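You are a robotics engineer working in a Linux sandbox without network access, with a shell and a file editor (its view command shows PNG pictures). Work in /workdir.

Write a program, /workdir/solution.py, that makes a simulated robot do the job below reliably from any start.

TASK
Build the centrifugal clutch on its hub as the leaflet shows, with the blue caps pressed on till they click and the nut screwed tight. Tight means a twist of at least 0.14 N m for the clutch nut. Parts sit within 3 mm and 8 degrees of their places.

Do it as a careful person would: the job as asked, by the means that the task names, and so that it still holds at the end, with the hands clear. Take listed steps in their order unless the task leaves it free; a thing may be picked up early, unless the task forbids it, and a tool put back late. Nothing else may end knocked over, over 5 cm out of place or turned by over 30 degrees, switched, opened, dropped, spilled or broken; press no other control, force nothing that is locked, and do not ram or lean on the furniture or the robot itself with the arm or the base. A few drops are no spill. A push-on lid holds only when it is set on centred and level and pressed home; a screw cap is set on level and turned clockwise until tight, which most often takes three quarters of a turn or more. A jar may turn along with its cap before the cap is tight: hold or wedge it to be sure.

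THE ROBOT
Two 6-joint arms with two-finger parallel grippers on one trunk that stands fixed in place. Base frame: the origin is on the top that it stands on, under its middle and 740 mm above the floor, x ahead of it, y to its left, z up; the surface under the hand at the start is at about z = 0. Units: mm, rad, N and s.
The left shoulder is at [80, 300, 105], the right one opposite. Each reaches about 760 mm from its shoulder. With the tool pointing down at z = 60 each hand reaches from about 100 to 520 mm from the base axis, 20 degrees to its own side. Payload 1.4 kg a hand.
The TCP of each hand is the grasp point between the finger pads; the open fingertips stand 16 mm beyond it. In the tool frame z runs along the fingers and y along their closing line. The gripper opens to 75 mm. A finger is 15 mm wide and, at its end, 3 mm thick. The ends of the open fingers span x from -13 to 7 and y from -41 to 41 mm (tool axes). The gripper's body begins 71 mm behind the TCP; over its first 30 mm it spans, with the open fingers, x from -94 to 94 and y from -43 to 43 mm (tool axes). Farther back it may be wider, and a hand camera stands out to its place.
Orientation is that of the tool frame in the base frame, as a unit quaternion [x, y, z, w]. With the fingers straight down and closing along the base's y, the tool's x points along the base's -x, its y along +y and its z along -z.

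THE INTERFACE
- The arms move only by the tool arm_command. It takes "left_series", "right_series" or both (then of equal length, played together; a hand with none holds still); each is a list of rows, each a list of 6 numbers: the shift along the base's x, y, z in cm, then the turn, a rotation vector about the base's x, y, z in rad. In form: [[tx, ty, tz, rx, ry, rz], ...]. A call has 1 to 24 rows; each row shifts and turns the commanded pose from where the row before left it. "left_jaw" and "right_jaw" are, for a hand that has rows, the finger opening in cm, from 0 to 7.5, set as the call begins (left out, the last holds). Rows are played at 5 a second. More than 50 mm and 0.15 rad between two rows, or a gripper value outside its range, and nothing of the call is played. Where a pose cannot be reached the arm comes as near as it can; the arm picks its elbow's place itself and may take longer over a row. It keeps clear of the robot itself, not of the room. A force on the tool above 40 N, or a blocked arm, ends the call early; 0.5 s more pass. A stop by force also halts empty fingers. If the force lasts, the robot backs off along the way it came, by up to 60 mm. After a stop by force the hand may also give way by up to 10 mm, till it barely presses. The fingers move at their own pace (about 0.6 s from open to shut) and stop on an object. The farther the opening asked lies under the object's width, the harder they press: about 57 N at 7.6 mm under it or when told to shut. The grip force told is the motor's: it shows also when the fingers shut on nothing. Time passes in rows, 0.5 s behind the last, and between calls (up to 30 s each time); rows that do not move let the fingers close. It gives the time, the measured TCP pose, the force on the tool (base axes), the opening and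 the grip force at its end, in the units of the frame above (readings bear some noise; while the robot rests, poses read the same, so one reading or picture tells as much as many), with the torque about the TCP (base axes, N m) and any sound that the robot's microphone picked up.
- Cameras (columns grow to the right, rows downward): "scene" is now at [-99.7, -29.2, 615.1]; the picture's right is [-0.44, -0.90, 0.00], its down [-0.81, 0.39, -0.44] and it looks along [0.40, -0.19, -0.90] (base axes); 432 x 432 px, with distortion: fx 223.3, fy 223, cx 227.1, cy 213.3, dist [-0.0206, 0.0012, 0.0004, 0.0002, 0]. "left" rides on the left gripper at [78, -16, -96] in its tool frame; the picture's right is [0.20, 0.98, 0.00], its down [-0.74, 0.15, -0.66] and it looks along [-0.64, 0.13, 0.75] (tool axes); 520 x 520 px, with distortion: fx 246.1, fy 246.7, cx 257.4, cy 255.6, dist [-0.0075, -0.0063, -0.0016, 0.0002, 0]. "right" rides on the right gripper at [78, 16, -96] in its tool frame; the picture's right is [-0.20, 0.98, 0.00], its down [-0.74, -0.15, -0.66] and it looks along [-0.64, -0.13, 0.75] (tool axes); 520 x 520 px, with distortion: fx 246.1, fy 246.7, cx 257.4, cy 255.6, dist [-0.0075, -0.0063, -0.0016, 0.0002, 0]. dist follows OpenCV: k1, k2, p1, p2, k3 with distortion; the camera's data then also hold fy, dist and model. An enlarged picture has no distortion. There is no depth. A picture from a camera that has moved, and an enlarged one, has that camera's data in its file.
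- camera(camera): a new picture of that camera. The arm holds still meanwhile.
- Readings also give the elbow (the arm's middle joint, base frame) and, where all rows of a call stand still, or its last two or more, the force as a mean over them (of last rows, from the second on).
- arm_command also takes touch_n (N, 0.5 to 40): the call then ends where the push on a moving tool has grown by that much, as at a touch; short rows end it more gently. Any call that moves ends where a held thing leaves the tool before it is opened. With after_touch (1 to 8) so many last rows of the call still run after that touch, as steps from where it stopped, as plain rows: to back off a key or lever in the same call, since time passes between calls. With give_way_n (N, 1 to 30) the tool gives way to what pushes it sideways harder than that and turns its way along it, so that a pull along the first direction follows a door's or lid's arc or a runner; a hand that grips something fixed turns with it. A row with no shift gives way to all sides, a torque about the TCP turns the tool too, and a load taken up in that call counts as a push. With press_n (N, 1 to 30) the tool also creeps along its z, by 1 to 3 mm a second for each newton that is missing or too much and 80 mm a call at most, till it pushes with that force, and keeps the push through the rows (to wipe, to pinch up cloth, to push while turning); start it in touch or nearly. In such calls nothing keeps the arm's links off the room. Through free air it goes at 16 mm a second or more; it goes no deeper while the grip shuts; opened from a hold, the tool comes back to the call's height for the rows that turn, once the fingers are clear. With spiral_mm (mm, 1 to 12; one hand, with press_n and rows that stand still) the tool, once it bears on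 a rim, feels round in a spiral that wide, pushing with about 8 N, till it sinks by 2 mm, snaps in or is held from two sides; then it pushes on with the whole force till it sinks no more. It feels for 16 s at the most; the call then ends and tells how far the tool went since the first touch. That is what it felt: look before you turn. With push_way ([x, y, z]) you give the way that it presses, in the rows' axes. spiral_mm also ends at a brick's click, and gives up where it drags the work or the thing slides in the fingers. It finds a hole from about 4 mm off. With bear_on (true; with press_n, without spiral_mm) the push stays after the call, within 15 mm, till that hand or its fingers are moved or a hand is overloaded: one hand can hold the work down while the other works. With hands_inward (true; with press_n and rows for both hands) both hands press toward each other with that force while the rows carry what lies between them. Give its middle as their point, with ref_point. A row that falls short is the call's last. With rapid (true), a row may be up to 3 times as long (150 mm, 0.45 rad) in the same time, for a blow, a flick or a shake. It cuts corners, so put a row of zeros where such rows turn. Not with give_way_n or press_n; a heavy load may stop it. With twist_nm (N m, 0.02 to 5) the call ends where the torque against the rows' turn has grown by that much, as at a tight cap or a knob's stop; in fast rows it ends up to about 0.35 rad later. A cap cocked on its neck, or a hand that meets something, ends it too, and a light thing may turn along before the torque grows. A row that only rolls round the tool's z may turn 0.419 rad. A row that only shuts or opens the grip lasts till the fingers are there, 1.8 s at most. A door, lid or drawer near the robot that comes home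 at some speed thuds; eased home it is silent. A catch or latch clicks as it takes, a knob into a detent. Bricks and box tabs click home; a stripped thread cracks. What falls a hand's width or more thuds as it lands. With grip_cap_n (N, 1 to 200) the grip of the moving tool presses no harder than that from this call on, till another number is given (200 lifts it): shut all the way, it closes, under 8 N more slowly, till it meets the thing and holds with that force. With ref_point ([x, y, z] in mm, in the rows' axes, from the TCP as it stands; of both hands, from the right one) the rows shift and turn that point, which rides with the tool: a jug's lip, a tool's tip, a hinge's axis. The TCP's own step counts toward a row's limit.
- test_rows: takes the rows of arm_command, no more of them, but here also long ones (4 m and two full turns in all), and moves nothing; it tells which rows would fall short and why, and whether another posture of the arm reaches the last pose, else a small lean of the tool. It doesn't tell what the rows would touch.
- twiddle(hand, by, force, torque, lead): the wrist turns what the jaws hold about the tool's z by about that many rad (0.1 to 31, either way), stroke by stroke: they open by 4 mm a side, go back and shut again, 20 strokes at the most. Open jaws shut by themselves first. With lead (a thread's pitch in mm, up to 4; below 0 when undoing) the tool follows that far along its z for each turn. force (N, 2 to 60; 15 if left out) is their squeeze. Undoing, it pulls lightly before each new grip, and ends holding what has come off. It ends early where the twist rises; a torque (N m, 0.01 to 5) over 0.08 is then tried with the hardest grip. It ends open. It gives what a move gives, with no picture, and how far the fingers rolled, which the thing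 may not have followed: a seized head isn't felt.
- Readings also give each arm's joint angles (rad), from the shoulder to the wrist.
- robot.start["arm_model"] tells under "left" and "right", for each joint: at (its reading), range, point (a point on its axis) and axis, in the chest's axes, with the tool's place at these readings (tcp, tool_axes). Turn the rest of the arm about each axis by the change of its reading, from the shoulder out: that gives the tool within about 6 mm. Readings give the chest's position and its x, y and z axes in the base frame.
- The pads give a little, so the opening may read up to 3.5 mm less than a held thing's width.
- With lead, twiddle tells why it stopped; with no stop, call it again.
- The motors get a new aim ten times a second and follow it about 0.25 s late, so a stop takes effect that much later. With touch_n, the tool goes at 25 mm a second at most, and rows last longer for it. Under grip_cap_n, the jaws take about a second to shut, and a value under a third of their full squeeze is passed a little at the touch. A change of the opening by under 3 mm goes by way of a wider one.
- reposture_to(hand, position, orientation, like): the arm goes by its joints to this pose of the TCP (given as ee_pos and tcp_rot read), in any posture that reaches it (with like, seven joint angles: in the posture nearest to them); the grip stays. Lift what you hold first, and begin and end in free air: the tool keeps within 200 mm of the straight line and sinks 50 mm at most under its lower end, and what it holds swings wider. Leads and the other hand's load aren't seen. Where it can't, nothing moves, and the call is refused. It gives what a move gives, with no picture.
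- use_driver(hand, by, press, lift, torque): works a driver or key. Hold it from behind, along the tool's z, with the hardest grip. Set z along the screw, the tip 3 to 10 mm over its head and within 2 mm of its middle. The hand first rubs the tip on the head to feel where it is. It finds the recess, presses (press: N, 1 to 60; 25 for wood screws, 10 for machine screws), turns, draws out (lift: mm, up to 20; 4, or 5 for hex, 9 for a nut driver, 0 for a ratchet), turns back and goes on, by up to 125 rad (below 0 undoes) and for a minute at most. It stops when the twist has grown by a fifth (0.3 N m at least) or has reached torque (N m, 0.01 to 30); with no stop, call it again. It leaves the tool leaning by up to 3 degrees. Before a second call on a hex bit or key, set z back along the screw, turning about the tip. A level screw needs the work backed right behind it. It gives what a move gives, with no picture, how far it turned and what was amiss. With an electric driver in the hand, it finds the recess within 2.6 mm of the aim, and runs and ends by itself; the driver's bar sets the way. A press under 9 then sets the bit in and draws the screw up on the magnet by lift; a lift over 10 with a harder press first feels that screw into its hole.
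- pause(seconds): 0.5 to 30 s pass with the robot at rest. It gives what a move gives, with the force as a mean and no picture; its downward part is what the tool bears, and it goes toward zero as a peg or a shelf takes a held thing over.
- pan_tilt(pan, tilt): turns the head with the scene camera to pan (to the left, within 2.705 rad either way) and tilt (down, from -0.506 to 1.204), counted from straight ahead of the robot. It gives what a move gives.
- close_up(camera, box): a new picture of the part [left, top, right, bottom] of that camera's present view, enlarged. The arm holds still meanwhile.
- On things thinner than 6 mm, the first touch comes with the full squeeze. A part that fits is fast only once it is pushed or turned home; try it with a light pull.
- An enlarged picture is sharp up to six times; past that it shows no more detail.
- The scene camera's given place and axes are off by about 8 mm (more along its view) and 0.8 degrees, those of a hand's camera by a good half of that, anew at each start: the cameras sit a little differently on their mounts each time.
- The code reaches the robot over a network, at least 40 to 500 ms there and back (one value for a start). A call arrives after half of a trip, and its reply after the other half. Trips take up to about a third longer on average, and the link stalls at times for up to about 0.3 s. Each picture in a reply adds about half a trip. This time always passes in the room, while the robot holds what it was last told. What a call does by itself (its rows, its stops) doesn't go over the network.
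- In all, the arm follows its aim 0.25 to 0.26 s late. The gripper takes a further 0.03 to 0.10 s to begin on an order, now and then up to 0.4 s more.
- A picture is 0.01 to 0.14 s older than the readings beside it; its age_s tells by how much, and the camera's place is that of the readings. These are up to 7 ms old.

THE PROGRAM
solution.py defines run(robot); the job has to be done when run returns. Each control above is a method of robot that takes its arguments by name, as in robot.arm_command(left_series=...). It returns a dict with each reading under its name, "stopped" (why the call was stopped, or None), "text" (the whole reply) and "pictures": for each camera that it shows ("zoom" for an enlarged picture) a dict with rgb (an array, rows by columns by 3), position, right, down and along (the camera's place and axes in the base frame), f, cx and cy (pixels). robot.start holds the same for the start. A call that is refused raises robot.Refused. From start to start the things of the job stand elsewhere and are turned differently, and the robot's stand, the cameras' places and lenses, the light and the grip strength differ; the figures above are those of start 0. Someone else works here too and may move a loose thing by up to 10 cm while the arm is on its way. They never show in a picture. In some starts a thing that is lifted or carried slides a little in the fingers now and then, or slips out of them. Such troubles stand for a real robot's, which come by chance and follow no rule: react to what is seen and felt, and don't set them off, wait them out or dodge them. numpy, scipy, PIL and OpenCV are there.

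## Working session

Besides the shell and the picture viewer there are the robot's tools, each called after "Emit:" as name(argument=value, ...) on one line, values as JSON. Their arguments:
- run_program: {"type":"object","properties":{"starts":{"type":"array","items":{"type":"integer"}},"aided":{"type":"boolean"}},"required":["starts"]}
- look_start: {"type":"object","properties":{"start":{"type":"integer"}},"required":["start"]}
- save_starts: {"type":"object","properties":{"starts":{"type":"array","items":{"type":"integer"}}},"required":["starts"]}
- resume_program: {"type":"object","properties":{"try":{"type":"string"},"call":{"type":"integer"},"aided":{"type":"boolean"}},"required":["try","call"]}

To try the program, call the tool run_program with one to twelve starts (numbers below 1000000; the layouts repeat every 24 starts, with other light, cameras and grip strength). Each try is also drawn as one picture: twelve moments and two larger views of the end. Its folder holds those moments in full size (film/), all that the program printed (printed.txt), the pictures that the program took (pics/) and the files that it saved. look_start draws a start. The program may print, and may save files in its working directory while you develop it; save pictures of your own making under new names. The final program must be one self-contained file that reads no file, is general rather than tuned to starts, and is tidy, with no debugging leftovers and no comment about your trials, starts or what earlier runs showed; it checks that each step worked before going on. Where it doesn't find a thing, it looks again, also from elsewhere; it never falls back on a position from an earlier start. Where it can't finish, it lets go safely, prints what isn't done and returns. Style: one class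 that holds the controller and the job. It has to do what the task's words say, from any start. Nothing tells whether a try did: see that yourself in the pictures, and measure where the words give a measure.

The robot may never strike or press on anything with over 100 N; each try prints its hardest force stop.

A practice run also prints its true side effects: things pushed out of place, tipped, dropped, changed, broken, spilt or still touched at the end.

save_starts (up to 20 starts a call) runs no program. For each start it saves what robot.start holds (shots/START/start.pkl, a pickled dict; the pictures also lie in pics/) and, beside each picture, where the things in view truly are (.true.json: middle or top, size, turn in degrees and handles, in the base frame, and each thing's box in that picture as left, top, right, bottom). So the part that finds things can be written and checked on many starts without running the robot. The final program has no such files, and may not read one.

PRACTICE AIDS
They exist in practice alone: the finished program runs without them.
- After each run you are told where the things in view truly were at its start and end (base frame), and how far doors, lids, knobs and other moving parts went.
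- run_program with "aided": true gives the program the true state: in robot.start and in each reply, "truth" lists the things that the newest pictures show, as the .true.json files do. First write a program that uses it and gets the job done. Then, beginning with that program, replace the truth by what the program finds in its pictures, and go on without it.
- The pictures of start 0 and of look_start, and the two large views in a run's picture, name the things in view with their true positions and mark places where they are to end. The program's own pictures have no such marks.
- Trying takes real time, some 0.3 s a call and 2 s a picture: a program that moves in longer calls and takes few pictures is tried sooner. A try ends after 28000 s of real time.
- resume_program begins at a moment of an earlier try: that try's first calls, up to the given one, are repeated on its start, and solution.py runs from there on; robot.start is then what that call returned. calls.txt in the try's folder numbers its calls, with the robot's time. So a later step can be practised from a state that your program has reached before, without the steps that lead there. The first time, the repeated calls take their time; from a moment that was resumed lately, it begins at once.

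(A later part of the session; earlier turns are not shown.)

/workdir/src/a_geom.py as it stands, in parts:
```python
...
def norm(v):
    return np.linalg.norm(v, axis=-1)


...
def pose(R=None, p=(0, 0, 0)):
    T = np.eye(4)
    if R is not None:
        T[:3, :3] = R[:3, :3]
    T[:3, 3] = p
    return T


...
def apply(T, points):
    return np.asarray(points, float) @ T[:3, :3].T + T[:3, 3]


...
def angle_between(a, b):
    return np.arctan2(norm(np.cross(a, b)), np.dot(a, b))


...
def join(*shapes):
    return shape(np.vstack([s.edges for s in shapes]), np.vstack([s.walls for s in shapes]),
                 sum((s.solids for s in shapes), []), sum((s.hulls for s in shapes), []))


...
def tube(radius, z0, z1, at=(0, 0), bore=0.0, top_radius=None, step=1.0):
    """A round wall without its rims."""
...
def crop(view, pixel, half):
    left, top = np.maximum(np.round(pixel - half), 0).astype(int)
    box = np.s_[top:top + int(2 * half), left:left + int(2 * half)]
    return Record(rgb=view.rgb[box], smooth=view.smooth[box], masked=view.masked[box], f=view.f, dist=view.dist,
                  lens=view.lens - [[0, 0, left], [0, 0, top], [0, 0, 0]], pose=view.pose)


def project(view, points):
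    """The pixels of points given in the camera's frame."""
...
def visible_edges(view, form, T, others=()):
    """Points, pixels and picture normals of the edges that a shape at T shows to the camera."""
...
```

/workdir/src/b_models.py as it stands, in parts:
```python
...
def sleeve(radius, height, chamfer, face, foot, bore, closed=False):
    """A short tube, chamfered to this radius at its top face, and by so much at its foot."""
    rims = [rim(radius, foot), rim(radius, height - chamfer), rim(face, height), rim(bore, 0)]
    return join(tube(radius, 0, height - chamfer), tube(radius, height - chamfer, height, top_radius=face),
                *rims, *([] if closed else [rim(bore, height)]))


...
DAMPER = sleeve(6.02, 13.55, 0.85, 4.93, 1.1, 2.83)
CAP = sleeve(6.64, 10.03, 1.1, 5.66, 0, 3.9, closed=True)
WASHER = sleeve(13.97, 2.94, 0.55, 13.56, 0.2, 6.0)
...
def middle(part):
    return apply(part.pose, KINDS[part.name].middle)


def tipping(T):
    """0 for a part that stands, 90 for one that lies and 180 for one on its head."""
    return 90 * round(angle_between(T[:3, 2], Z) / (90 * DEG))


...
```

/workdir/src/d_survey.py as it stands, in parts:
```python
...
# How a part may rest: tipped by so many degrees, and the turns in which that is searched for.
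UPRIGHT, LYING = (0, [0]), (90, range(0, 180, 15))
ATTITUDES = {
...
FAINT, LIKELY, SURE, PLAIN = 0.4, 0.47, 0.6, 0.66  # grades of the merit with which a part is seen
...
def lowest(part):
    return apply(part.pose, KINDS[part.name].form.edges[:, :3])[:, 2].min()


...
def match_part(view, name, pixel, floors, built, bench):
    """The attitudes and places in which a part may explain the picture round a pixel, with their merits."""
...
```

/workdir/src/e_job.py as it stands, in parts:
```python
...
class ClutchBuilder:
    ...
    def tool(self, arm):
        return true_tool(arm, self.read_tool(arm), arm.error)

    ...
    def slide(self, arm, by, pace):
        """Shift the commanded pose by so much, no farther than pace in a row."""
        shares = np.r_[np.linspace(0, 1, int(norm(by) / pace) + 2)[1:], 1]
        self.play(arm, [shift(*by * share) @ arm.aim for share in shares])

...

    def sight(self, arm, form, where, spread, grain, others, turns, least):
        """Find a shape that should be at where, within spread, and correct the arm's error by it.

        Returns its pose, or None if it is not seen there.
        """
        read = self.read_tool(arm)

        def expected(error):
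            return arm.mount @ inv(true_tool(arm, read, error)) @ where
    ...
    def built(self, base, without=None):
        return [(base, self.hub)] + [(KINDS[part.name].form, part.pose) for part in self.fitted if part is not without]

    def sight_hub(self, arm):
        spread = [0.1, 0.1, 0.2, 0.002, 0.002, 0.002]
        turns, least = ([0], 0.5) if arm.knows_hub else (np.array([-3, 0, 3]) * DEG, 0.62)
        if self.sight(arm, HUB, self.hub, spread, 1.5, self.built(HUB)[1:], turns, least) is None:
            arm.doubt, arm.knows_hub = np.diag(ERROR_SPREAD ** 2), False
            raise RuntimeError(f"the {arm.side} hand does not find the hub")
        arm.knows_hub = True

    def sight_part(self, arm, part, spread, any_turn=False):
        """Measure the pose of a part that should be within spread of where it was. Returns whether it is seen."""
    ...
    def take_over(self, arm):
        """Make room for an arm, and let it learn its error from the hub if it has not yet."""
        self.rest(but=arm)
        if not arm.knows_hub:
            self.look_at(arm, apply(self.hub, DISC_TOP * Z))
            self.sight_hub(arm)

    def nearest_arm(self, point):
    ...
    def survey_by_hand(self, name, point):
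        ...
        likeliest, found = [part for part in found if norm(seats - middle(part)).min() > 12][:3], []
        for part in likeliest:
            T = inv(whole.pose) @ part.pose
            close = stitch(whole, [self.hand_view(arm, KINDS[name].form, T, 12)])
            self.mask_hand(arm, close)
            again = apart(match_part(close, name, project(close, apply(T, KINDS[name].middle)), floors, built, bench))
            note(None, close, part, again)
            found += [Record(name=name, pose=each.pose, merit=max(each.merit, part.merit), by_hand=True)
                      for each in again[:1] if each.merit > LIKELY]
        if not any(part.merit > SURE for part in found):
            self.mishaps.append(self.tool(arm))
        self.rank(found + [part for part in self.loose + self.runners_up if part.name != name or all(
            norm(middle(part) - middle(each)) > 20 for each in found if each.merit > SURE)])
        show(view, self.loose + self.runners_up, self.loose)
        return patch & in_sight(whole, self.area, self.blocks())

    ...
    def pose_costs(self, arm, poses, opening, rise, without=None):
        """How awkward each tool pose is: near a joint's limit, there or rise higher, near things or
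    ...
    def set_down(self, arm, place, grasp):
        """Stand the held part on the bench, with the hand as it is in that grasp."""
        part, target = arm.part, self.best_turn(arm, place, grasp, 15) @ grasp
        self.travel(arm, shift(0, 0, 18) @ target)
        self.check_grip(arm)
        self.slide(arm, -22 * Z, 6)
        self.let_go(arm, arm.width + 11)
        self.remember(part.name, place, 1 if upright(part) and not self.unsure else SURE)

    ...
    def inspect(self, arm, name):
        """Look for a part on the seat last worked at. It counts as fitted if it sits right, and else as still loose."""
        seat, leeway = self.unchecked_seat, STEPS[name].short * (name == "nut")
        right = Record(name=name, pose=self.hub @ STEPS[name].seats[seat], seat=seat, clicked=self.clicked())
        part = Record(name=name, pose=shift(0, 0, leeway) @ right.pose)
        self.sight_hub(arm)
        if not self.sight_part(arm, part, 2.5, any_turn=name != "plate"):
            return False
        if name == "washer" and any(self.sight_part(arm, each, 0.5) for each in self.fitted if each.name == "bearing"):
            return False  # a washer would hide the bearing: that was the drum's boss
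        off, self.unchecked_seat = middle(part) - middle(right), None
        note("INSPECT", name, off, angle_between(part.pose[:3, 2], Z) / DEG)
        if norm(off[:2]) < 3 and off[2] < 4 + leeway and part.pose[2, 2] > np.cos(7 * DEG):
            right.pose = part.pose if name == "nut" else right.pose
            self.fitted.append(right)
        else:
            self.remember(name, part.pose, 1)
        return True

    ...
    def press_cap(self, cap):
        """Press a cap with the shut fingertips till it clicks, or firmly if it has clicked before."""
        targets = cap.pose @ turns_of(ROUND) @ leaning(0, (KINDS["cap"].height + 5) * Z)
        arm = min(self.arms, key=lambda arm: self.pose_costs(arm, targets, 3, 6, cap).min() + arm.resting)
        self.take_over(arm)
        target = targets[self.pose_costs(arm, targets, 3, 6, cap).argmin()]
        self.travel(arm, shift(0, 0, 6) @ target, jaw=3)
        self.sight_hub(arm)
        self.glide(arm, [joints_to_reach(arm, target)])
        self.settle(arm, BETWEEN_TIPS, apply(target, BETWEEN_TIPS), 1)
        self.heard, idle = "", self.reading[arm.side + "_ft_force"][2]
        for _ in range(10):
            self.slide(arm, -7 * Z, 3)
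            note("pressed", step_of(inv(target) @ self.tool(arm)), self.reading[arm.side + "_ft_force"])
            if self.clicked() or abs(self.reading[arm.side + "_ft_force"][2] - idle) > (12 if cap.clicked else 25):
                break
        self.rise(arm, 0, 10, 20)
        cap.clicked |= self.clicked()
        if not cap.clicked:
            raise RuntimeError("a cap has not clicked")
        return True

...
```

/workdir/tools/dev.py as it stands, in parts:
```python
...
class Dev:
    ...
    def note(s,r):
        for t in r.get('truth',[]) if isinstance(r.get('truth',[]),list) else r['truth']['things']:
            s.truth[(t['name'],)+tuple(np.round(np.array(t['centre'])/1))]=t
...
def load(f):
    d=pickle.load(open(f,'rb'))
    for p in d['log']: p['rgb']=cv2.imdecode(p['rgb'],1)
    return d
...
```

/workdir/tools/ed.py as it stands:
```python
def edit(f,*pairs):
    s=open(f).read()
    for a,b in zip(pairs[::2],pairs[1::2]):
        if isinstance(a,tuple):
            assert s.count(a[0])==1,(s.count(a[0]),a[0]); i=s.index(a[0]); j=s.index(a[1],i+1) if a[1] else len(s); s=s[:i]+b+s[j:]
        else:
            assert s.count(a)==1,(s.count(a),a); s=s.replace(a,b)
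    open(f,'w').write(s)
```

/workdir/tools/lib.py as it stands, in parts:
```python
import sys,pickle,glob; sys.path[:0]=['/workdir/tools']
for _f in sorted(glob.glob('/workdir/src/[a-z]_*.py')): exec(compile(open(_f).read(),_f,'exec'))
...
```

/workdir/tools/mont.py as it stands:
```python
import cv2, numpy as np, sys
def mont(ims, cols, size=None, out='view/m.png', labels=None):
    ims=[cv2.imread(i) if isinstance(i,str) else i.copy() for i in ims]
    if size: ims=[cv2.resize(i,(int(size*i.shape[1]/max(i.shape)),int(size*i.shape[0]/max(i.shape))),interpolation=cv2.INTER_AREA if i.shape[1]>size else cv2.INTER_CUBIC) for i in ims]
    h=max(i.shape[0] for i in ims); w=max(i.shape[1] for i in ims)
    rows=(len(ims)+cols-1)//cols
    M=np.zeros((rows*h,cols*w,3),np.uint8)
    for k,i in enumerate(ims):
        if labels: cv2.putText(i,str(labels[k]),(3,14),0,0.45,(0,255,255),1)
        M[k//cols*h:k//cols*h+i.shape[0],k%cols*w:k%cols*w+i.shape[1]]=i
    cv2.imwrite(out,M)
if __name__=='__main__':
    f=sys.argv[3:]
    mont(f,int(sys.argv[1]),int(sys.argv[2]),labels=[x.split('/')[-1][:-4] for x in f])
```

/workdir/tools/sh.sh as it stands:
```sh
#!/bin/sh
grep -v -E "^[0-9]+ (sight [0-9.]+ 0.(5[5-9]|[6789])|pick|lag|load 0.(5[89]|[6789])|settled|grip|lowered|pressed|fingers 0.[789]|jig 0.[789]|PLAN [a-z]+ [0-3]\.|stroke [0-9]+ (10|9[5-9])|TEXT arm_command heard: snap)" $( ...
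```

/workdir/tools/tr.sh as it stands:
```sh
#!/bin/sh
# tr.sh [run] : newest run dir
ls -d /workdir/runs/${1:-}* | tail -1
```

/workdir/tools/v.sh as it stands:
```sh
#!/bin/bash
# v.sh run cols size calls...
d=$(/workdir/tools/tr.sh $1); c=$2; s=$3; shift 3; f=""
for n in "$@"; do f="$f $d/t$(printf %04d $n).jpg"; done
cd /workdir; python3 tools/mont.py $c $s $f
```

```bash
cd /workdir && d=$(tools/tr.sh 041_start31); awk '($1>=390 && $1<=493)' $d/trace.txt | grep -v -E "lag|pick|grip" | cut -c1-120; tools/v.sh 041_start31 3 600 465 508 619 2>/dev/null || ls $d/t04[6-9]* $d/t050*
```

```text
390 load 0.92 0.52 [0.9 0.3 1.4 0.1 0.1 -0.0]
392 sight 1.3 0.88 0.53 [-0.4 -0.6 -0.2 0.0 -0.0 -0.0]
394 load 0.85 0.53 [0.1 -0.1 0.3 0.1 0.2 -0.0]
395 sight 0.7 0.87 0.48 [-0.4 -0.3 0.3 0.1 0.2 -0.1]
396 settled [0.5 0.1 0.2 0.4 0.5 0.2]
397 lowered 61.90 59.34 [0.0 -0.7 0.9] 12.10
398 lowered 60.50 59.13 [1.8 0.3 3.0] 12.10
402 sight 0.9 0.86 0.53 [-0.1 0.2 -0.1 0.0 -0.0 -0.0]
403 sight 2.5 0.88 1.00 [-0.1 -0.3 2.3 0.0 0.4 0.0]
403 INSPECT cap [0.1 -0.3 2.3] 0.43
405 sight 1.2 0.80 0.50 [-0.3 0.1 0.1 -0.0 -0.2 0.1]
408 pressed [0.1 -0.3 2.0 -0.0 0.1 0.3] [1.8 1.7 2.8]
409 pressed [0.5 -0.3 2.4 -0.6 0.2 0.2] [2.8 1.4 6.9]
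410 TEXT arm_command heard: snap
410 pressed [0.9 -0.2 3.4 -1.0 -0.0 0.3] [4.8 0.6 10.5]
411 CK t=562 clock 582.40
411 PLAN cap 0.82 0.82
413 sight 5.1 0.86 1.00 [-0.1 -0.4 1.9 -0.1 -0.1 0.0]
415 sight 1.5 0.87 1.00 [0.7 0.3 1.0 -0.0 -0.0 -0.0]
421 load 0.89 0.51 [-0.0 0.1 -0.3 -0.2 -0.3 -0.0]
423 sight 1.4 0.91 0.48 [-0.5 -0.6 -1.4 -0.0 0.2 -0.0]
425 load 0.85 0.51 [-0.1 -0.0 -0.1 -0.2 0.0 -0.0]
426 sight 0.8 0.89 0.42 [0.1 -0.2 0.3 0.1 0.0 0.0]
429 settled [-0.1 -0.4 0.1 -0.3 0.0 0.2]
430 lowered 61.90 59.27 [0.1 0.7 2.9] 12.10
431 lowered 60.50 59.05 [-0.5 2.1 7.1] 12.10
435 sight 1.0 0.88 0.48 [-0.2 0.7 -0.6 0.1 0.1 0.0]
436 sight 2.5 0.81 1.00 [-0.2 -0.1 1.8 0.2 0.2 -0.0]
436 INSPECT cap [0.2 0.1 1.8] 0.31
438 sight 1.2 0.85 0.48 [-0.4 0.3 0.1 0.2 0.3 0.1]
440 pressed [1.0 0.2 2.1 0.2 -0.1 -0.1] [2.2 2.2 3.6]
441 TEXT arm_command heard: snap
441 pressed [1.0 0.3 3.5 -0.1 -0.2 -0.1] [1.5 3.4 8.0]
442 CK t=602 clock 627.60
442 PLAN cap 1.34 1.34
444 sight 5.1 0.93 1.00 [0.2 -0.2 1.7 0.3 -0.0 -0.0]
446 sight 1.5 0.94 1.00 [-0.1 0.2 -0.3 0.1 0.0 -0.0]
450 load 0.97 0.53 [0.1 0.1 0.5 -0.2 -0.2 0.0]
452 sight 1.4 0.89 0.48 [-0.4 0.4 -0.8 0.1 0.1 -0.2]
454 load 0.95 0.53 [0.0 0.0 0.1 0.1 -0.0 0.0]
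455 sight 0.8 0.88 0.42 [-0.0 0.6 -0.1 0.0 0.0 -0.1]
458 settled [0.1 0.2 -0.9 -0.1 -0.1 -0.2]
459 lowered 61.90 61.91 [0.1 -0.5 1.3] 12.10
460 lowered 60.50 59.89 [3.4 1.5 3.2] 12.10
464 sight 1.0 0.83 0.52 [-0.0 0.4 -0.1 0.1 0.0 -0.0]
465 sight 2.5 0.92 1.00 [0.1 0.4 2.6 0.2 0.2 0.0]
465 INSPECT cap [0.4 -0.0 2.6] 0.24
467 sight 1.2 0.84 0.43 [-0.3 -0.4 -0.2 0.0 -0.3 -0.0]
468 TEXT arm_command heard: snap
469 pressed [0.6 -0.4 1.5 -0.1 -0.7 -0.1] [1.8 0.9 4.1]
470 pressed [0.5 -0.4 1.8 -0.1 -0.7 -0.1] [4.0 2.7 9.5]
471 pressed [0.7 -0.5 2.0 -0.0 -1.2 -0.2] [3.0 2.5 13.6]
472 pressed [1.1 -0.5 2.5 -0.0 -2.0 -0.2] [2.0 1.6 16.2]
473 pressed [1.4 -0.7 2.6 0.0 -2.7 -0.1] [1.7 0.8 18.9]
474 pressed [1.4 -0.3 2.9 0.0 -2.7 -0.2] [2.0 2.2 21.6]
475 pressed [2.5 -0.4 3.8 0.1 -3.2 -0.2] [1.4 -0.1 26.0]
476 pressed [3.7 -0.2 6.0 -0.0 -2.9 -0.2] [-0.4 0.3 28.9]
477 TROUBLE a cap has not clicked
482 sight 1.2 0.89 0.39 [0.1 0.2 -0.4 -0.1 -0.1 0.1]
485 pressed [0.3 -0.2 1.5 -0.1 0.1 -0.0] [-0.1 -0.2 4.7]
486 pressed [0.5 -0.3 1.8 -0.9 -0.3 -0.0] [1.6 -0.3 7.8]
487 pressed [0.9 -0.2 2.2 -1.1 -0.2 -0.1] [2.2 -0.5 10.4]
488 pressed [1.3 0.2 2.7 -1.5 -0.2 -0.1] [0.9 -3.0 17.3]
489 pressed [1.0 0.3 2.6 -1.8 -0.5 -0.1] [1.4 -1.7 18.6]
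490 pressed [1.3 0.6 2.8 -2.3 -0.5 -0.1] [1.3 -3.7 22.0]
491 pressed [2.2 0.8 3.5 -2.7 -0.4 -0.1] [1.1 -3.3 25.7]
492 pressed [2.7 -0.6 7.5 -2.7 0.1 -0.1] [0.1 -4.4 28.1]
493 TROUBLE a cap has not clicked
/workdir/runs/041_start31/t0464.jpg
/workdir/runs/041_start31/t0465.jpg
/workdir/runs/041_start31/t0467.jpg
/workdir/runs/041_start31/t0482.jpg
/workdir/runs/041_start31/t0499.jpgls: cannot access '/workdir/runs/041_start31/t050*': No such file or directory
```

```bash
cd /workdir && d=$(tools/tr.sh 041_start31); awk '($1>=587 && $1<=660)' $d/trace.txt | grep -v -E "lag" | cut -c1-120; tools/v.sh 041_start31 3 600 599 619 98
```

```text
587 SURVEY 3 
587 PLAN drum 1.30 1.30
589 sight 5.2 0.70 1.00 [1.4 -1.9 -0.7 -0.7 -0.6 -0.5]
591 sight 1.6 0.68 0.97 [0.7 0.1 0.8 0.1 -0.4 0.3]
594 pick drum [0.5 -0.6 0.3 -0.5 0.9 0.1]
595 grip 42.10 58.90
597 load 0.61 0.94 [-0.7 0.4 -0.0 0.5 0.2 0.6]
599 load 0.57 0.94 [-0.1 0.2 0.0 0.3 0.8 -0.5]
600 sight 1.4 0.74 0.12 [-0.3 -2.4 3.0 -0.3 0.5 -0.1]
602 load 0.64 0.95 [0.3 -0.2 -0.2 -0.3 -0.2 -0.2]
603 sight 0.7 0.86 0.15 [1.1 0.8 -1.9 0.4 -0.3 -0.1]
605 load 0.66 0.95 [0.0 -0.0 -0.0 -0.0 -0.0 -0.1]
606 sight 0.5 0.90 0.13 [0.4 -0.3 -0.5 0.2 -0.1 -0.1]
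612 settled [-0.2 -1.0 0.3 0.7 -0.2 -0.1]
613 lowered 85.40 76.70 [1.6 0.4 -3.8] 42.10
614 lowered 54 53.24 [0.6 0.6 1.1] 42.10
615 lowered 41.30 40.60 [0.5 2.4 1.1] 42.10
619 sight 1.2 0.49 0.21 [0.1 0.1 -0.2 -0.0 0.2 -0.1]
619 TROUBLE the right hand does not find the hub
624 sight 19.7 0.68 0.33 [0.7 0.7 -0.6 -0.1 0.3 0.1]
625 sight 2.5 0.77 0.90 [-2.1 -0.4 -0.3 0.1 -0.1 0.2]
625 INSPECT drum [-1.2 -1.8 -0.3] 0.09
625 CK t=843 clock 877.80
625 PLAN washer 3.82 3.82
627 sight 6.0 0.85 1.00 [0.7 -2.2 3.2 1.2 1.8 -0.0]
629 sight 3.0 0.79 1.00 [0.0 -0.0 0.2 0.1 -0.1 0.0]
633 pick washer [-1.2 -1.4 -0.4 0.2 0.6 -0.6]
634 grip 26.90 27.80
636 load 0.80 0.80 [1.4 0.1 -0.6 -0.1 0.6 0.0]
639 sight 2.1 0.96 0.17 [-0.8 0.6 -0.4 0.0 -0.1 0.1]
641 load 0.83 0.80 [0.2 -0.1 0.4 -0.3 0.1 -0.0]
642 sight 0.5 0.96 0.17 [0.1 -0.7 -0.0 -0.0 -0.1 -0.0]
643 settled [-0.1 -0.5 0.6 -0.1 0.0 -0.0]
644 lowered 99.90 94.27 [1.5 0.2 1.5] 26.50
645 lowered 93.30 91.63 [-3.6 -1.8 -0.1] 26.50
649 sight 1.0 0.93 0.23 [-0.1 0.2 -0.3 0.1 -0.2 -0.0]
650 sight 2.5 0.82 0.92 [0.0 0.2 2.6 0.6 -0.2 0.0]
651 sight 0.6 0.20 0.38 [0.1 0.0 -0.1 0.3 -0.0 -0.0]
651 INSPECT washer [-0.1 0.2 2.5] 0.67
651 CK t=883 clock 916.20
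651 PLAN nut inf 4.43
654 sight 5.3 0.93 0.99 [0.8 2.1 0.6 0.5 -0.1 0.3]
656 sight 2.0 0.89 1.00 [-0.4 -0.2 -0.2 0.0 0.0 -0.1]
660 pick nut [0.8 0.1 1.2 -0.2 0.6 -0.1]
```

View /workdir/view/m.png

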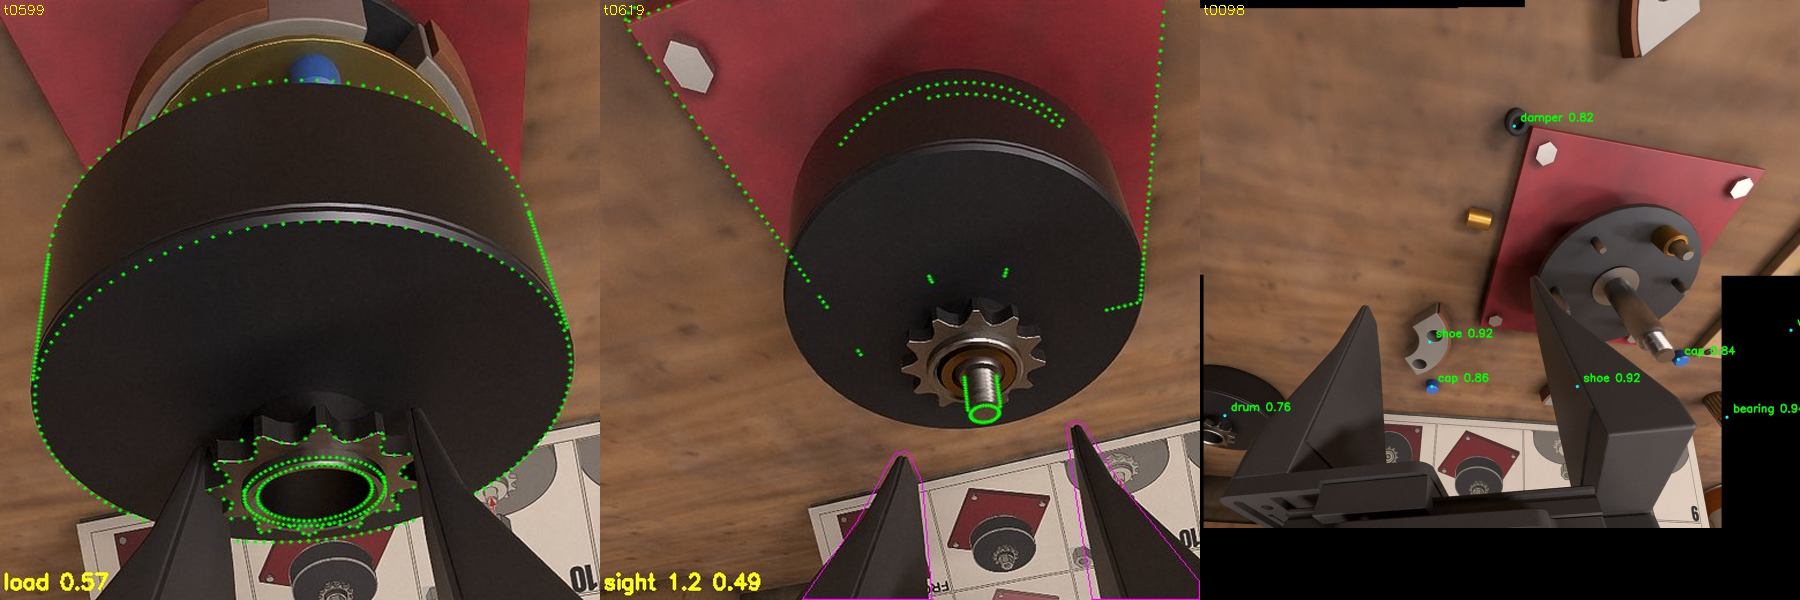

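```bash
cd /workdir && cat > /tmp/e1.py <<'EOF'
import sys; sys.path.insert(0,'/workdir/tools')
from ed import edit
edit('src/e_job.py',
'''    def sight_hub(self, arm):
''','''    def sight_hub(self, arm, *covers):
        others = [(KINDS[part.name].form, part.pose) for part in (*self.fitted, *covers)]
''',
"([0], 0.5) if","([0], 0.45) if",
"self.built(HUB)[1:], turns, least","others, turns, least",
'''        self.sight_hub(arm)
        if not self.sight_part(arm, part, 2.5''','''        self.sight_hub(arm, right)
        if not self.sight_part(arm, part, 2.5''',
"if norm(off[:2]) < 3 and off[2]","if norm(off[:2]) < 5 and off[2]",
'''        self.heard, idle = "", self.reading[arm.side + "_ft_force"][2]
''','''        idle = self.reading[arm.side + "_ft_force"][2]
''',
'''        target = targets[self.pose_costs(arm, targets, 3, 6, cap).argmin()]
''','''        target, self.heard = targets[self.pose_costs(arm, targets, 3, 6, cap).argmin()], ""
''',
"(12 if cap.clicked else 25)","(12 if cap.clicked else 20)",
'''        self.slide(arm, -22 * Z, 6)
''','''        self.slide(arm, -22 * Z, 6)
        note("SETDOWN", angle_between((self.tool(arm) @ inv(arm.grasp))[:3, 2], Z) / DEG, lowest(Record(name=part.name, pose=self.tool(arm) @ inv(arm.grasp))), self.tool(arm)[2, :3], self.reading[arm.side + "_ft_force"])
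''')
EOF
python3 /tmp/e1.py; cat > tools/cl.py <<'EOF'
"""re-run match_part on saved close views: cl.py run:call ..."""
from det import *
ims=[]
for a in sys.argv[1:]:
    r,c=a.split(':'); d='runs/'+r; m,p=pickle.load(open(f'{d}/cl{c}.pkl','rb')); m.smooth=cv2.GaussianBlur(np.float32(m.rgb),(0,0),.8)
    ck=pickle.load(open(glob.glob(d+'/ck*')[0],'rb')); f=sorted(match_part(m,p.name,project(m,apply(inv(m.pose),middle(p))),ck['floors'],[(JIG,ck['hub'])],np.median(m.rgb,(0,1))),key=lambda q:-q.merit)
    print(a,['%.2f t%d %s'%(q.found.score,tipping(q.pose),(inv(m.pose@q.found.pose)@q.pose)[:3,3].round(1)) for q in f])
    T=f[0].found.pose; n=crop(m,project(m,apply(T,KINDS[p.name].middle)),1.5*KINDS[p.name].span*m.f/T[2,3]); k=480/len(n.rgb); im=cv2.resize(n.rgb[...,::-1],(480,480),interpolation=cv2.INTER_CUBIC)
    for u in visible_edges(n,KINDS[p.name].form,T)[1]: cv2.circle(im,tuple(np.round(((u+.5)*k-.5)*8).astype(int)),8,(0,255,0),-1,cv2.LINE_AA,3)
    ims.append(im)
ims+=[ims[0]*0]*(-len(ims)%4); cv2.imwrite('view/m.png',np.vstack([np.hstack(ims[i:i+4]) for i in range(0,len(ims),4)]))
EOF
python3 tools/cl.py 041_start31:98 040_start36:84 040_start36:164 040_start36:57
```

```text
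041_start31:98 ['0.46 t90 [-0.  0.  0.]']
040_start36:84 ['0.65 t90 [-0.1  0.2 -0.1]', '0.43 t90 [-0.   0.1 -0. ]']
040_start36:164 ['0.64 t90 [0.  0.1 0. ]', '0.45 t90 [-0.  0. -0.]']
040_start36:57 ['0.73 t180 [0.5 0.2 0.9]', '0.62 t0 [ 0.7 -0.2 -1.2]']
```

View /workdir/view/m.png

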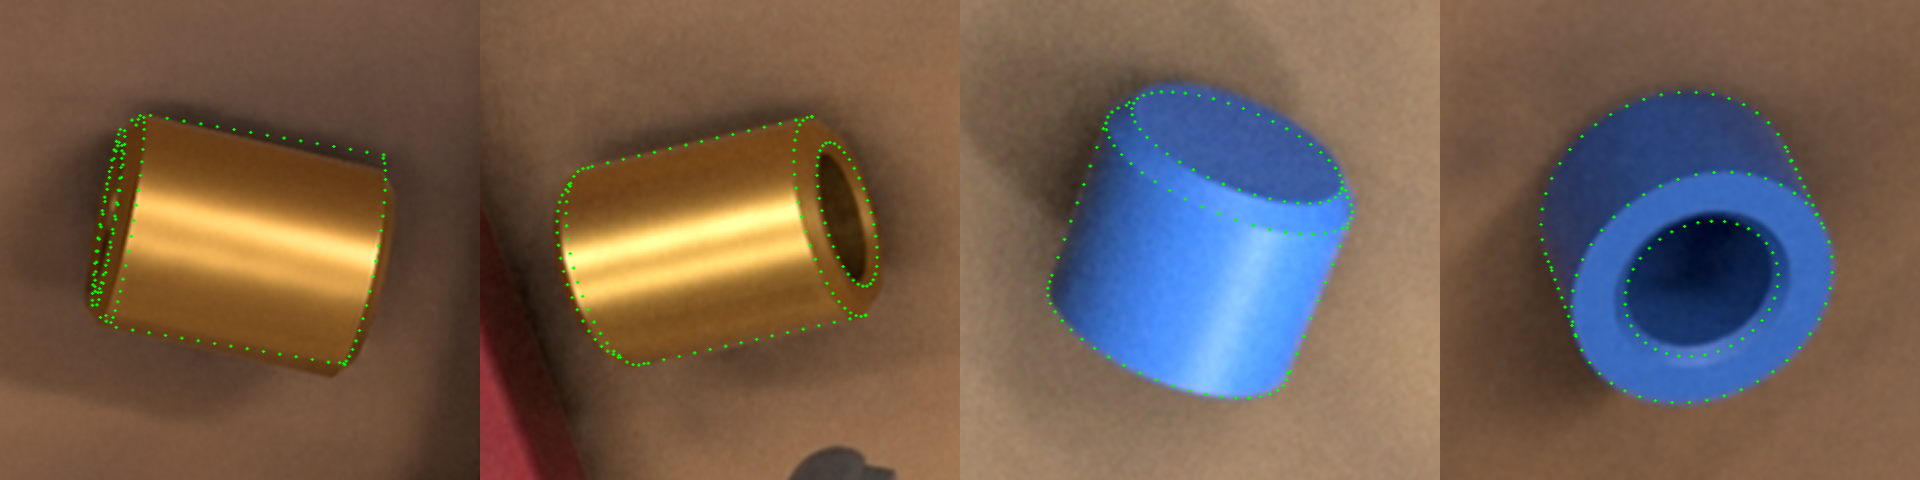

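```bash
cd /workdir && cat > /tmp/e1.py <<'EOF'
import sys; sys.path.insert(0,'/workdir/tools')
from ed import edit
edit('src/b_models.py',
'''    return join(tube(radius, 0, height - chamfer), tube(radius, height - chamfer, height, top_radius=face),
                *rims, *([] if closed else [rim(bore, height)]))''',
'''    rims += [rim(face, 0)] * (foot > 0.5) + [rim(bore, height)] * (not closed)
    return join(tube(radius, 0, height - chamfer), tube(radius, height - chamfer, height, top_radius=face), *rims)''',
"5.66, 0, 3.9, closed","5.66, 0, 4.45, closed")
edit('src/e_job.py',"for each in again[:1] if each.merit > LIKELY]","for each in again[:1]]")
edit('src/d_survey.py',"(90, range(0, 180, 15))","(90, range(0, 180, 12))")
EOF
python3 /tmp/e1.py; python3 tools/cl.py 041_start31:98 040_start36:84 040_start36:164 040_start36:57 040_start36:76 040_start36:67 040_start36:58 041_start31:73 041_start31:153
```

```text
041_start31:98 ['0.55 t90 [-0.3 -0.8  0.1]', '0.46 t90 [-0.  0.  0.]']
040_start36:84 ['0.64 t90 [ 0.3 -0.7  0.3]', '0.62 t90 [ 0.  -0.1  0. ]']
040_start36:164 ['0.64 t90 [0.  0.1 0. ]', '0.49 t90 [-0.   0.2 -0.1]']
040_start36:57 ['0.89 t180 [0.7 0.2 1.2]', '0.62 t0 [ 0.7 -0.2 -1.2]']
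040_start36:76 ['0.91 t180 [0.3 0.1 0.9]', '0.63 t0 [ 0.5 -0.2 -1.3]']
040_start36:67 ['0.78 t90 [ 0.4 -1.   0.2]', '0.77 t90 [ 0.3 -0.8  0.1]']
040_start36:58 ['0.91 t0 [ 0.2 -0.3 -0.9]', '0.67 t180 [0.  0.1 0.2]']
041_start31:73 ['0.83 t90 [-0.  0.  0.]']
041_start31:153 ['0.86 t90 [ 0.3 -0.7 -0.1]', '0.39 t90 [-0.1 -0.3  0.1]']
```

Emit:
run_program(starts=[26,43,45,34])

```text
start 26: the program ran to its end; ended at 1164 s after 704 calls; force stops 0; side effects: none; picture: runs/042_start26/film.png
truly, at the start (base frame, mm): bronze pivot bush middle [422.0, 202.0, 8.0], turned -131.0 degrees; clutch shoe middle [81.0, -75.0, 8.0], turned -159.0 degrees; bronze pivot bush middle [265.0, 275.0, 6.0], turned -179.0 degrees; clutch shoe middle [395.0, -185.0, 8.0], turned -13.0 degrees; bronze pivot bush middle [50.0, 134.0, 8.0], turned 67.0 degrees; clutch shoe middle [382.0, -96.0, 8.0], turned 113.0 degrees; side plate middle [174.0, -496.0, 6.0], turned -164.0 degrees; needle bearing middle [428.0, -3.0, 24.0], turned -49.0 degrees; sprocket drum middle [359.0, -447.0, 24.0], turned -98.0 degrees; thrust washer middle [228.0, 92.0, 16.0], turned -87.0 degrees; blue retaining cap middle [415.0, 163.0, 5.0], turned 127.0 degrees; clutch nut middle [278.0, 133.0, 17.0], turned -48.0 degrees; clutch leaflet middle [562.0, -137.0, 133.0], turned -91.0 degrees; hand cleaner tin middle [615.0, 320.0, 50.0], turned -100.0 degrees; rusty recoil spring middle [520.0, 570.0, 7.0], turned -90.0 degrees; gasket set carton middle [625.0, -580.0, 55.0], turned -94.0 degrees
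truly, at the end (base frame, mm): rubber damper middle [233.0, -106.0, 46.0], turned 169.0 degrees; clutch shoe middle [230.0, -94.0, 47.0], turned 150.0 degrees; bronze pivot bush middle [269.0, -117.0, 47.0], turned 1.0 degrees; rubber damper middle [251.0, -43.0, 46.0], turned -61.0 degrees; bronze pivot bush middle [287.0, -54.0, 47.0], turned 74.0 degrees; rubber damper middle [296.0, -90.0, 46.0], turned -46.0 degrees; clutch shoe middle [262.0, -48.0, 47.0], turned 29.0 degrees; side plate middle [260.0, -80.0, 61.0], turned -90.0 degrees; needle bearing middle [260.0, -80.0, 65.0], turned 7.0 degrees; sprocket drum middle [260.0, -81.0, 65.0], turned -16.0 degrees; thrust washer middle [260.0, -80.0, 91.0], turned 15.0 degrees; blue retaining cap middle [287.0, -54.0, 63.0], turned -79.0 degrees; blue retaining cap middle [269.0, -116.0, 63.0], turned 69.0 degrees; clutch nut middle [260.0, -80.0, 100.0], turned -61.0 degrees
Trying again: the damper is not where it was seen.

start 43: the program ran to its end; ended at 1121 s after 826 calls; force stops 0; side effects: none; picture: runs/042_start43/film.png
truly, at the start (base frame, mm): clutch shoe middle [362.0, -195.0, 8.0], turned 87.0 degrees; clutch shoe middle [416.0, -323.0, 8.0], turned -62.0 degrees; bronze pivot bush middle [416.0, 293.0, 8.0], turned 138.0 degrees; clutch shoe middle [174.0, -54.0, 8.0], turned 68.0 degrees; side plate middle [259.0, -238.0, 6.0], turned 171.0 degrees; needle bearing middle [76.0, 106.0, 24.0], turned -53.0 degrees; sprocket drum middle [207.0, -409.0, 24.0], turned -108.0 degrees; thrust washer middle [326.0, 145.0, 15.0], turned -57.0 degrees; blue retaining cap middle [321.0, 203.0, 14.0], turned 152.0 degrees; blue retaining cap middle [424.0, 126.0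, 5.0], turned -107.0 degrees; clutch nut middle [440.0, -64.0, 8.0], turned -133.0 degrees; hand cleaner tin middle [665.0, 370.0, 50.0], turned -100.0 degrees; clutch leaflet middle [617.0, -18.0, 133.0], turned -88.0 degrees; gasket set carton middle [675.0, -530.0, 55.0], turned -94.0 degrees; cylinder head middle [445.0, -655.0, 12.0], turned -90.0 degrees; rusty recoil spring middle [570.0, 620.0, 7.0], turned -90.0 degrees
truly, at the end (base frame, mm): sprocket drum middle [311.0, -31.0, 65.0], turned 134.0 degrees; thrust washer middle [310.0, -30.0, 91.0], turned -59.0 degrees; clutch nut middle [310.0, -30.0, 100.0], turned -56.0 degrees
Trying again: the damper is not where it was seen.
Trying again: the right arm did not arrive.
Trying again: the right arm did not arrive.
Trying again: the left arm was stopped: stopped in row 7 (left hand): the held thing left the tool; the commanded pose is now the measured one.
Trying again: the left arm did not arrive.
Trying again: the washer is not between the fingers.

start 45: the program ran to its end; ended at 1207 s after 776 calls; force stops 0; side effects: none; picture: runs/042_start45/film.png
truly, at the start (base frame, mm): bronze pivot bush middle [262.0, 62.0, 17.0], turned -26.0 degrees; clutch shoe middle [202.0, -305.0, 8.0], turned -59.0 degrees; clutch shoe middle [422.0, -196.0, 8.0], turned 98.0 degrees; bronze pivot bush middle [425.0, -122.0, 8.0], turned -64.0 degrees; clutch shoe middle [171.0, -187.0, 8.0], turned 141.0 degrees; side plate middle [125.0, -454.0, 6.0], turned 32.0 degrees; needle bearing middle [413.0, 250.0, 24.0], turned 45.0 degrees; sprocket drum middle [320.0, -449.0, 24.0], turned 9.0 degrees; thrust washer middle [304.0, 71.0, 15.0], turned -54.0 degrees; blue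 retaining cap middle [281.0, 194.0, 14.0], turned -80.0 degrees; blue retaining cap middle [317.0, -234.0, 5.0], turned 27.0 degrees; clutch nut middle [452.0, 81.0, 8.0], turned -96.0 degrees; clutch leaflet middle [596.0, -122.0, 133.0], turned -90.0 degrees; hand cleaner tin middle [665.0, 270.0, 50.0], turned -100.0 degrees; rusty recoil spring middle [570.0, 520.0, 7.0], turned -90.0 degrees; scrap tray middle [170.0, 515.0, 14.0], turned -90.0 degrees
truly, at the end (base frame, mm): needle bearing middle [310.0, -130.0, 65.0], turned 49.0 degrees; sprocket drum middle [310.0, -131.0, 65.0], turned 44.0 degrees; thrust washer middle [311.0, -130.0, 91.0], turned 75.0 degrees; clutch nut middle [310.0, -130.0, 100.0], turned -92.0 degrees
Trying again: the fingers do not get round the cap.
Trying again: the fingers do not get round the cap.
Trying again: the right arm did not arrive.

start 34: the program ran to its end; ended at 899 s after 764 calls; force stops 0; side effects: none; picture: runs/042_start34/film.png
truly, at the start (base frame, mm): clutch shoe middle [154.0, -160.0, 8.0], turned -44.0 degrees; bronze pivot bush middle [75.0, 149.0, 8.0], turned -144.0 degrees; clutch shoe middle [459.0, -140.0, 8.0], turned -123.0 degrees; clutch shoe middle [422.0, -346.0, 8.0], turned 49.0 degrees; side plate middle [295.0, -337.0, 6.0], turned 13.0 degrees; needle bearing middle [52.0, -85.0, 24.0], turned -8.0 degrees; sprocket drum middle [356.0, -524.0, 24.0], turned 59.0 degrees; thrust washer middle [291.0, 57.0, 11.0], turned -73.0 degrees; blue retaining cap middle [489.0, -51.0, 5.0], turned 128.0 degrees; clutch nut middle [342.0, 62.0, 17.0], turned 69.0 degrees; hand cleaner tin middle [665.0, 270.0, 50.0], turned -100.0 degrees; clutch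 leaflet middle [629.0, -130.0, 133.0], turned -90.0 degrees; rusty recoil spring middle [570.0, 520.0, 7.0], turned -90.0 degrees; scrap tray middle [170.0, 515.0, 14.0], turned -90.0 degrees; gasket set carton middle [675.0, -630.0, 55.0], turned -94.0 degrees
truly, at the end (base frame, mm): sprocket drum middle [310.0, -130.0, 65.0], turned 164.0 degrees; thrust washer middle [310.0, -129.0, 91.0], turned -121.0 degrees; blue retaining cap middle [319.0, -166.0, 63.0], turned -56.0 degrees; clutch nut middle [310.0, -130.0, 100.0], turned 95.0 degrees
Trying again: the fingers do not get round the bush.
Trying again: the right arm did not arrive.
Trying again: the right arm did not arrive.
Trying again: the right arm did not arrive.
Trying again: the right arm did not arrive.
Trying again: the right arm did not arrive.
Trying again: the fingers do not get round the bearing.
Trying again: the right arm did not arrive.
```

```bash
cd /workdir; for s in 26 43 45 34; do echo == $s; tools/sh.sh 042_start$s; done
```

```text
== 26
32 SURVEY 17 bush 0.45T
56:bush[-0.2 0.9 1.4] 78:bush[-0.0 0.6 1.4] 
97 SURVEY 15 bush 0.44T
106 close bush 0.44 90 ->
107 close bush 0.40 90 ->
107 SURVEY 15 bush 0.44T
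114 SURVEY 15 bush 0.44T
121 SURVEY 15 bush 0.44T
129 close bush 0.49 90 -> 0.57 90 0.81 1.00 1.00 0.59
129 SURVEY 15 bush 0.57Th
137 close bush 0.66 90 -> 0.79 90 0.81 0.87 1.00 0.14
137 SURVEY 15 bush 0.79Th
137 PLAN bush inf 2.75
148 SETDOWN 167.41 2.35 [-0.6 -0.0 -0.8] [0.5 1.9 3.7]
159 close bush 0.68 0 -> 0.91 0 0.91 1.00 1.00 0.00
159 SURVEY 15 bush 0.91h
183:bush[-0.3 -0.2 1.4] 
185 sight 5.3 0.04 0.99 [-16.2 3.2 4.3 0.0 -0.4 -0.0]
185 TROUBLE the damper is not where it was seen
207 SURVEY 14 damper 0.70T
235:damper[-0.2 -0.5 0.9] 256:damper[-0.0 -0.4 0.9] 
264 close damper 0.76 90 -> 0.64 90 0.64 1.00 1.00 0.00
265 close damper 0.41 90 ->
265 SURVEY 12 damper 0.76Th
265 PLAN damper inf 4.14
280 SETDOWN 160.83 2.24 [0.6 0.0 -0.8] [-0.8 1.6 4.3]
293 close damper 0.86 0 -> 0.88 0 0.88 1.00 1.00 0.00
294 close damper 0.41 90 ->
294 SURVEY 12 damper 0.88h
318:damper[0.2 0.0 0.3] 346:shoe[-0.6 -0.8 -0.2] 369:shoe[-0.4 0.3 -0.3] 
369 PLAN shoe 4.70 4.70
394:shoe[1.0 -0.5 -0.4] 416:plate[-0.2 -0.2 0.6] 441:cap[-0.3 0.3 2.1] 470:cap[0.0 -0.0 1.9] 506:cap[-0.2 -0.3 1.7] 537:bearing[0.3 0.2 0.6] 562:drum[-0.2 -0.8 -0.6] 
586 sight 0.6 0.15 0.35 [1.6 -4.1 -0.2 -0.2 -0.2 0.0]
586:washer[-0.6 0.3 2.1] 
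614 pulled 101.60 [-2.1 -1.0 -6.7]
619:nut[0.4 0.0 9.4] 
689 TEXT arm_command stopped in row 7 (right hand): the torque grew by the amount asked; the commanded pose is now the measured one
690 stroke 9 94.22 18.10 0.05 0.33 [1.5 -0.7 1.1]
695 TEXT arm_command stopped in row 3 (right hand): the torque grew by the amount asked; the commanded pose is now the measured one
696 stroke 3 93.55 18.10 0.05 0.42 [0.9 -1.9 0.4]
701 UNDONE []
704 END t=1188 23:34:35 {'close_up': 260, 'arm_command': 782, 'pan_tilt': 1, 'camera': 25}
== 43
30 SURVEY 17 damper 0.64T
59:bush[-0.8 0.2 1.6] 82:bush[-0.2 0.6 1.2] 108:bush[-0.3 0.6 1.5] 132:damper[-0.2 -0.3 1.0] 164:damper[0.2 -0.3 0.7] 
173 close damper 0.78 90 ->
173 SURVEY 12 damper 0.42T
190 SURVEY 12 damper 0.50T
198 close damper 0.69 90 -> 0.43 90 0.52 0.57 0.92 0.00
199 close damper 0.46 90 -> 0.44 90 0.71 0.44 0.89 0.00
200 close damper 0.43 90 ->
200 SURVEY 12 damper 0.69Th ~damper 0.46Th
200 PLAN damper inf 3.82
204 sight 5.3 0.32 0.69 [1.6 14.7 -1.9 3.9 -3.3 -0.0]
204 TROUBLE the damper is not where it was seen
225 SURVEY 12 damper 0.51T
233 close damper 0.69 90 -> 0.69 90 0.69 0.88 1.00 0.00
234 close damper 0.41 90 ->
234 SURVEY 12 damper 0.69Th
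234 PLAN damper inf 4.03
247 SETDOWN 160.82 5.59 [0.6 -0.0 -0.8] [-0.5 0.9 11.8]
257 close damper 0.84 0 -> 0.87 0 0.87 1.00 1.00 0.08
257 SURVEY 12 damper 0.87h
284:damper[0.1 -0.2 0.2] 309:shoe[-0.7 0.2 0.1] 351:shoe[0.5 0.7 -0.2] 373:shoe[0.4 0.1 -0.0] 398:plate[-0.4 -0.3 0.7] 422:cap[0.1 -0.1 1.9] 456:cap[0.3 0.3 1.8] 489:cap[-0.4 0.1 2.3] 525:bearing[0.4 -0.1 1.5] 
536 TROUBLE the right arm did not arrive
537 TROUBLE the right arm did not arrive
539 SETDOWN 2.05 0.03 [0.1 -0.0 -1.0] [-0.6 0.4 -4.1]
559 SURVEY 3 
566 close drum 0.82 0 -> 0.82 0 0.82 1.00 1.00 0.00
566 SURVEY 3 drum 0.82h
576 TEXT arm_command stopped in row 7 (left hand): the held thing left the tool; the commanded pose is now the measured one
576 TROUBLE the left arm was stopped: stopped in row 7 (left hand): the held thing left the tool; the commanded pose is now the measured one
596 SURVEY 3 
603 close drum 0.81 0 -> 0.82 0 0.82 1.00 1.00 0.00
603 SURVEY 3 drum 0.82h
631:drum[0.2 -0.4 -0.9] 
632 TROUBLE the left arm did not arrive
652 SURVEY 2 
665 TROUBLE the washer is not between the fingers
685 SURVEY 2 
693 close washer 0.76 0 -> 0.77 0 0.77 1.00 1.00 0.00
693 SURVEY 2 washer 0.77h
693 PLAN washer 4.21 4.21
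719 sight 0.6 0.29 0.29 [1.7 -4.3 -0.5 -0.4 -0.4 -0.0]
719:washer[-0.3 0.4 1.9] 
743 pulled 101.79 [-4.4 -4.2 -8.6]
748:nut[0.2 0.1 9.5] 
818 TEXT arm_command stopped in row 8 (right hand): the torque grew by the amount asked; the commanded pose is now the measured one
819 stroke 8 94.59 18.20 0.05 0.36 [2.5 1.8 1.8]
823 UNDONE []
826 END t=1193 23:34:40 {'close_up': 252, 'arm_command': 801, 'pan_tilt': 1, 'camera': 21}
== 45
34 SURVEY 16 
61:bush[-1.0 -0.2 1.5] 85:bush[-0.1 -0.3 1.4] 108:bush[-0.8 -0.5 1.9] 129:damper[-0.1 -0.3 1.2] 149:damper[-0.6 -0.4 1.1] 173:damper[-0.1 -0.2 0.7] 195:shoe[-0.0 0.7 -0.0] 218:shoe[-1.2 0.1 -0.5] 242:shoe[0.7 -0.2 -0.1] 
263 SURVEY 7 
269 SURVEY 7 
276 SURVEY 7 
283 SURVEY 7 
289 SURVEY 7 
296 SURVEY 7 
302 SURVEY 7 
308 SURVEY 7 
314 SURVEY 7 
321 close plate 0.68 0 -> 0.80 0 0.80 0.89 1.00 0.00
321 SURVEY 8 plate 0.80h
344:plate[-0.2 -0.2 0.6] 365:cap[-0.2 -0.2 2.2] 398:cap[0.2 0.0 1.7] 433:cap[8.4 6.8 0.1] 
433 PLAN cap 4.37 4.37
441 TROUBLE the fingers do not get round the cap
465 SURVEY 5 cap 1.00h
465 PLAN cap 4.78 4.78
473 TROUBLE the fingers do not get round the cap
497 SURVEY 5 cap 1.00h
497 PLAN cap 4.99 4.99
518:cap[0.0 0.0 1.9] 
524 PLAN bearing 7.12 5.34
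538 SETDOWN 0.18 8.46 [0.0 -0.0 -1.0] [1.0 -5.6 9.0]
568:bearing[0.2 -0.6 1.4] 
579 load 0.57 0.94 [-0.1 0.1 0.1 0.2 0.1 0.2]
582 load 0.57 0.94 [-0.0 -0.1 -0.1 -0.1 -0.0 -0.0]
595:drum[-0.9 -0.9 -0.8] 
596 TROUBLE the right arm did not arrive
620 SURVEY 2 
642 sight 0.6 0.15 0.38 [-0.2 0.0 -0.1 0.1 -0.1 0.0]
642:washer[0.2 -0.2 2.1] 
642 PLAN nut inf 2.18
655 SETDOWN 0.09 8.22 [-0.1 0.0 -1.0] [0.2 -2.8 11.1]
677 TEXT arm_command stopped in row 4 (right hand): the torque grew by the amount asked; the commanded pose is now the measured one
693 pulled 101.92 [-5.1 -0.5 -7.7]
698:nut[0.0 -0.0 9.3] 
768 TEXT arm_command stopped in row 11 (right hand): the torque grew by the amount asked; the commanded pose is now the measured one
769 stroke 8 94.22 18.20 0.08 0.39 [2.4 -0.3 0.8]
773 UNDONE []
776 END t=1235 23:35:22 {'close_up': 275, 'arm_command': 817, 'pan_tilt': 1, 'camera': 25}
== 34
28 SURVEY 17 cap 0.72T
57:bush[-0.1 -0.5 1.4] 80:bush[-0.2 -0.2 1.6] 
88 TROUBLE the fingers do not get round the bush
93 TROUBLE the right arm did not arrive
113 SURVEY 15 cap 0.72T
122 close bush 0.68 0 -> 0.88 0 0.88 1.00 1.00 0.00
122 SURVEY 15 bush 0.88h cap 0.72T
148:bush[-0.6 -0.4 1.7] 173:damper[-0.5 -0.1 1.0] 
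174 TROUBLE the right arm did not arrive
178 TROUBLE the right arm did not arrive
198 SURVEY 13 cap 0.72T
206 close damper 0.84 0 -> 0.82 0 0.85 1.00 1.00 0.20
206 SURVEY 13 damper 0.84h cap 0.72T
246:damper[-0.2 -0.4 1.2] 
247 TROUBLE the right arm did not arrive
252 TROUBLE the right arm did not arrive
272 SURVEY 12 cap 0.72T
280 close damper 0.81 0 -> 0.83 0 0.85 1.00 1.00 0.15
280 SURVEY 12 damper 0.83h cap 0.72T
305 sight 2.5 0.49 0.93 [-0.4 0.0 1.1 0.3 0.1 -0.0]
305:damper[0.3 0.3 1.1] 330:shoe[-0.2 0.4 -0.2] 353:shoe[0.2 -0.6 0.3] 379:shoe[-0.5 -0.2 0.1] 404:plate[-0.2 0.0 0.6] 430:cap[-0.2 0.4 2.2] 465:cap[-0.0 -0.1 1.5] 
480 close cap 0.55 90 -> 0.70 90 0.70 0.92 1.00 0.00
480 SURVEY 5 cap 0.70Th
480 PLAN cap inf 3.60
491 SETDOWN 14.33 1.44 [-0.6 -0.0 -0.8] [-0.4 -0.1 3.7]
503 close cap 0.70 0 -> 0.83 0 0.83 1.00 1.00 0.00
503 SURVEY 5 cap 0.83h
527:cap[-0.3 -0.6 2.8] 
542 TROUBLE the fingers do not get round the bearing
546 TROUBLE the right arm did not arrive
566 SURVEY 4 
573 close bearing 0.83 0 -> 0.78 0 0.78 1.00 1.00 0.00
573 SURVEY 4 bearing 0.83h
602:bearing[0.6 0.5 0.1] 625:drum[0.1 0.6 -1.1] 
647 sight 0.6 0.14 0.36 [0.4 -2.8 0.9 0.2 0.0 -0.0]
647:washer[-0.6 0.6 2.2] 
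666 TEXT arm_command stopped in row 3 (right hand): the torque grew by the amount asked; the commanded pose is now the measured one
675 pulled 101.48 [-0.7 0.1 -5.0]
680:nut[0.3 0.2 9.0] 
750 TEXT arm_command stopped in row 10 (right hand): the torque grew by the amount asked; the commanded pose is now the measured one
751 stroke 9 94.36 18.30 0.08 0.36 [1.7 -0.5 1.4]
756 TEXT arm_command stopped in row 3 (right hand): the torque grew by the amount asked; the commanded pose is now the measured one
757 stroke 6 93.54 18.30 0.08 0.43 [0.2 -2.1 -0.4]
761 UNDONE []
764 END t=990 23:31:17 {'close_up': 191, 'arm_command': 692, 'pan_tilt': 1, 'camera': 14}
```

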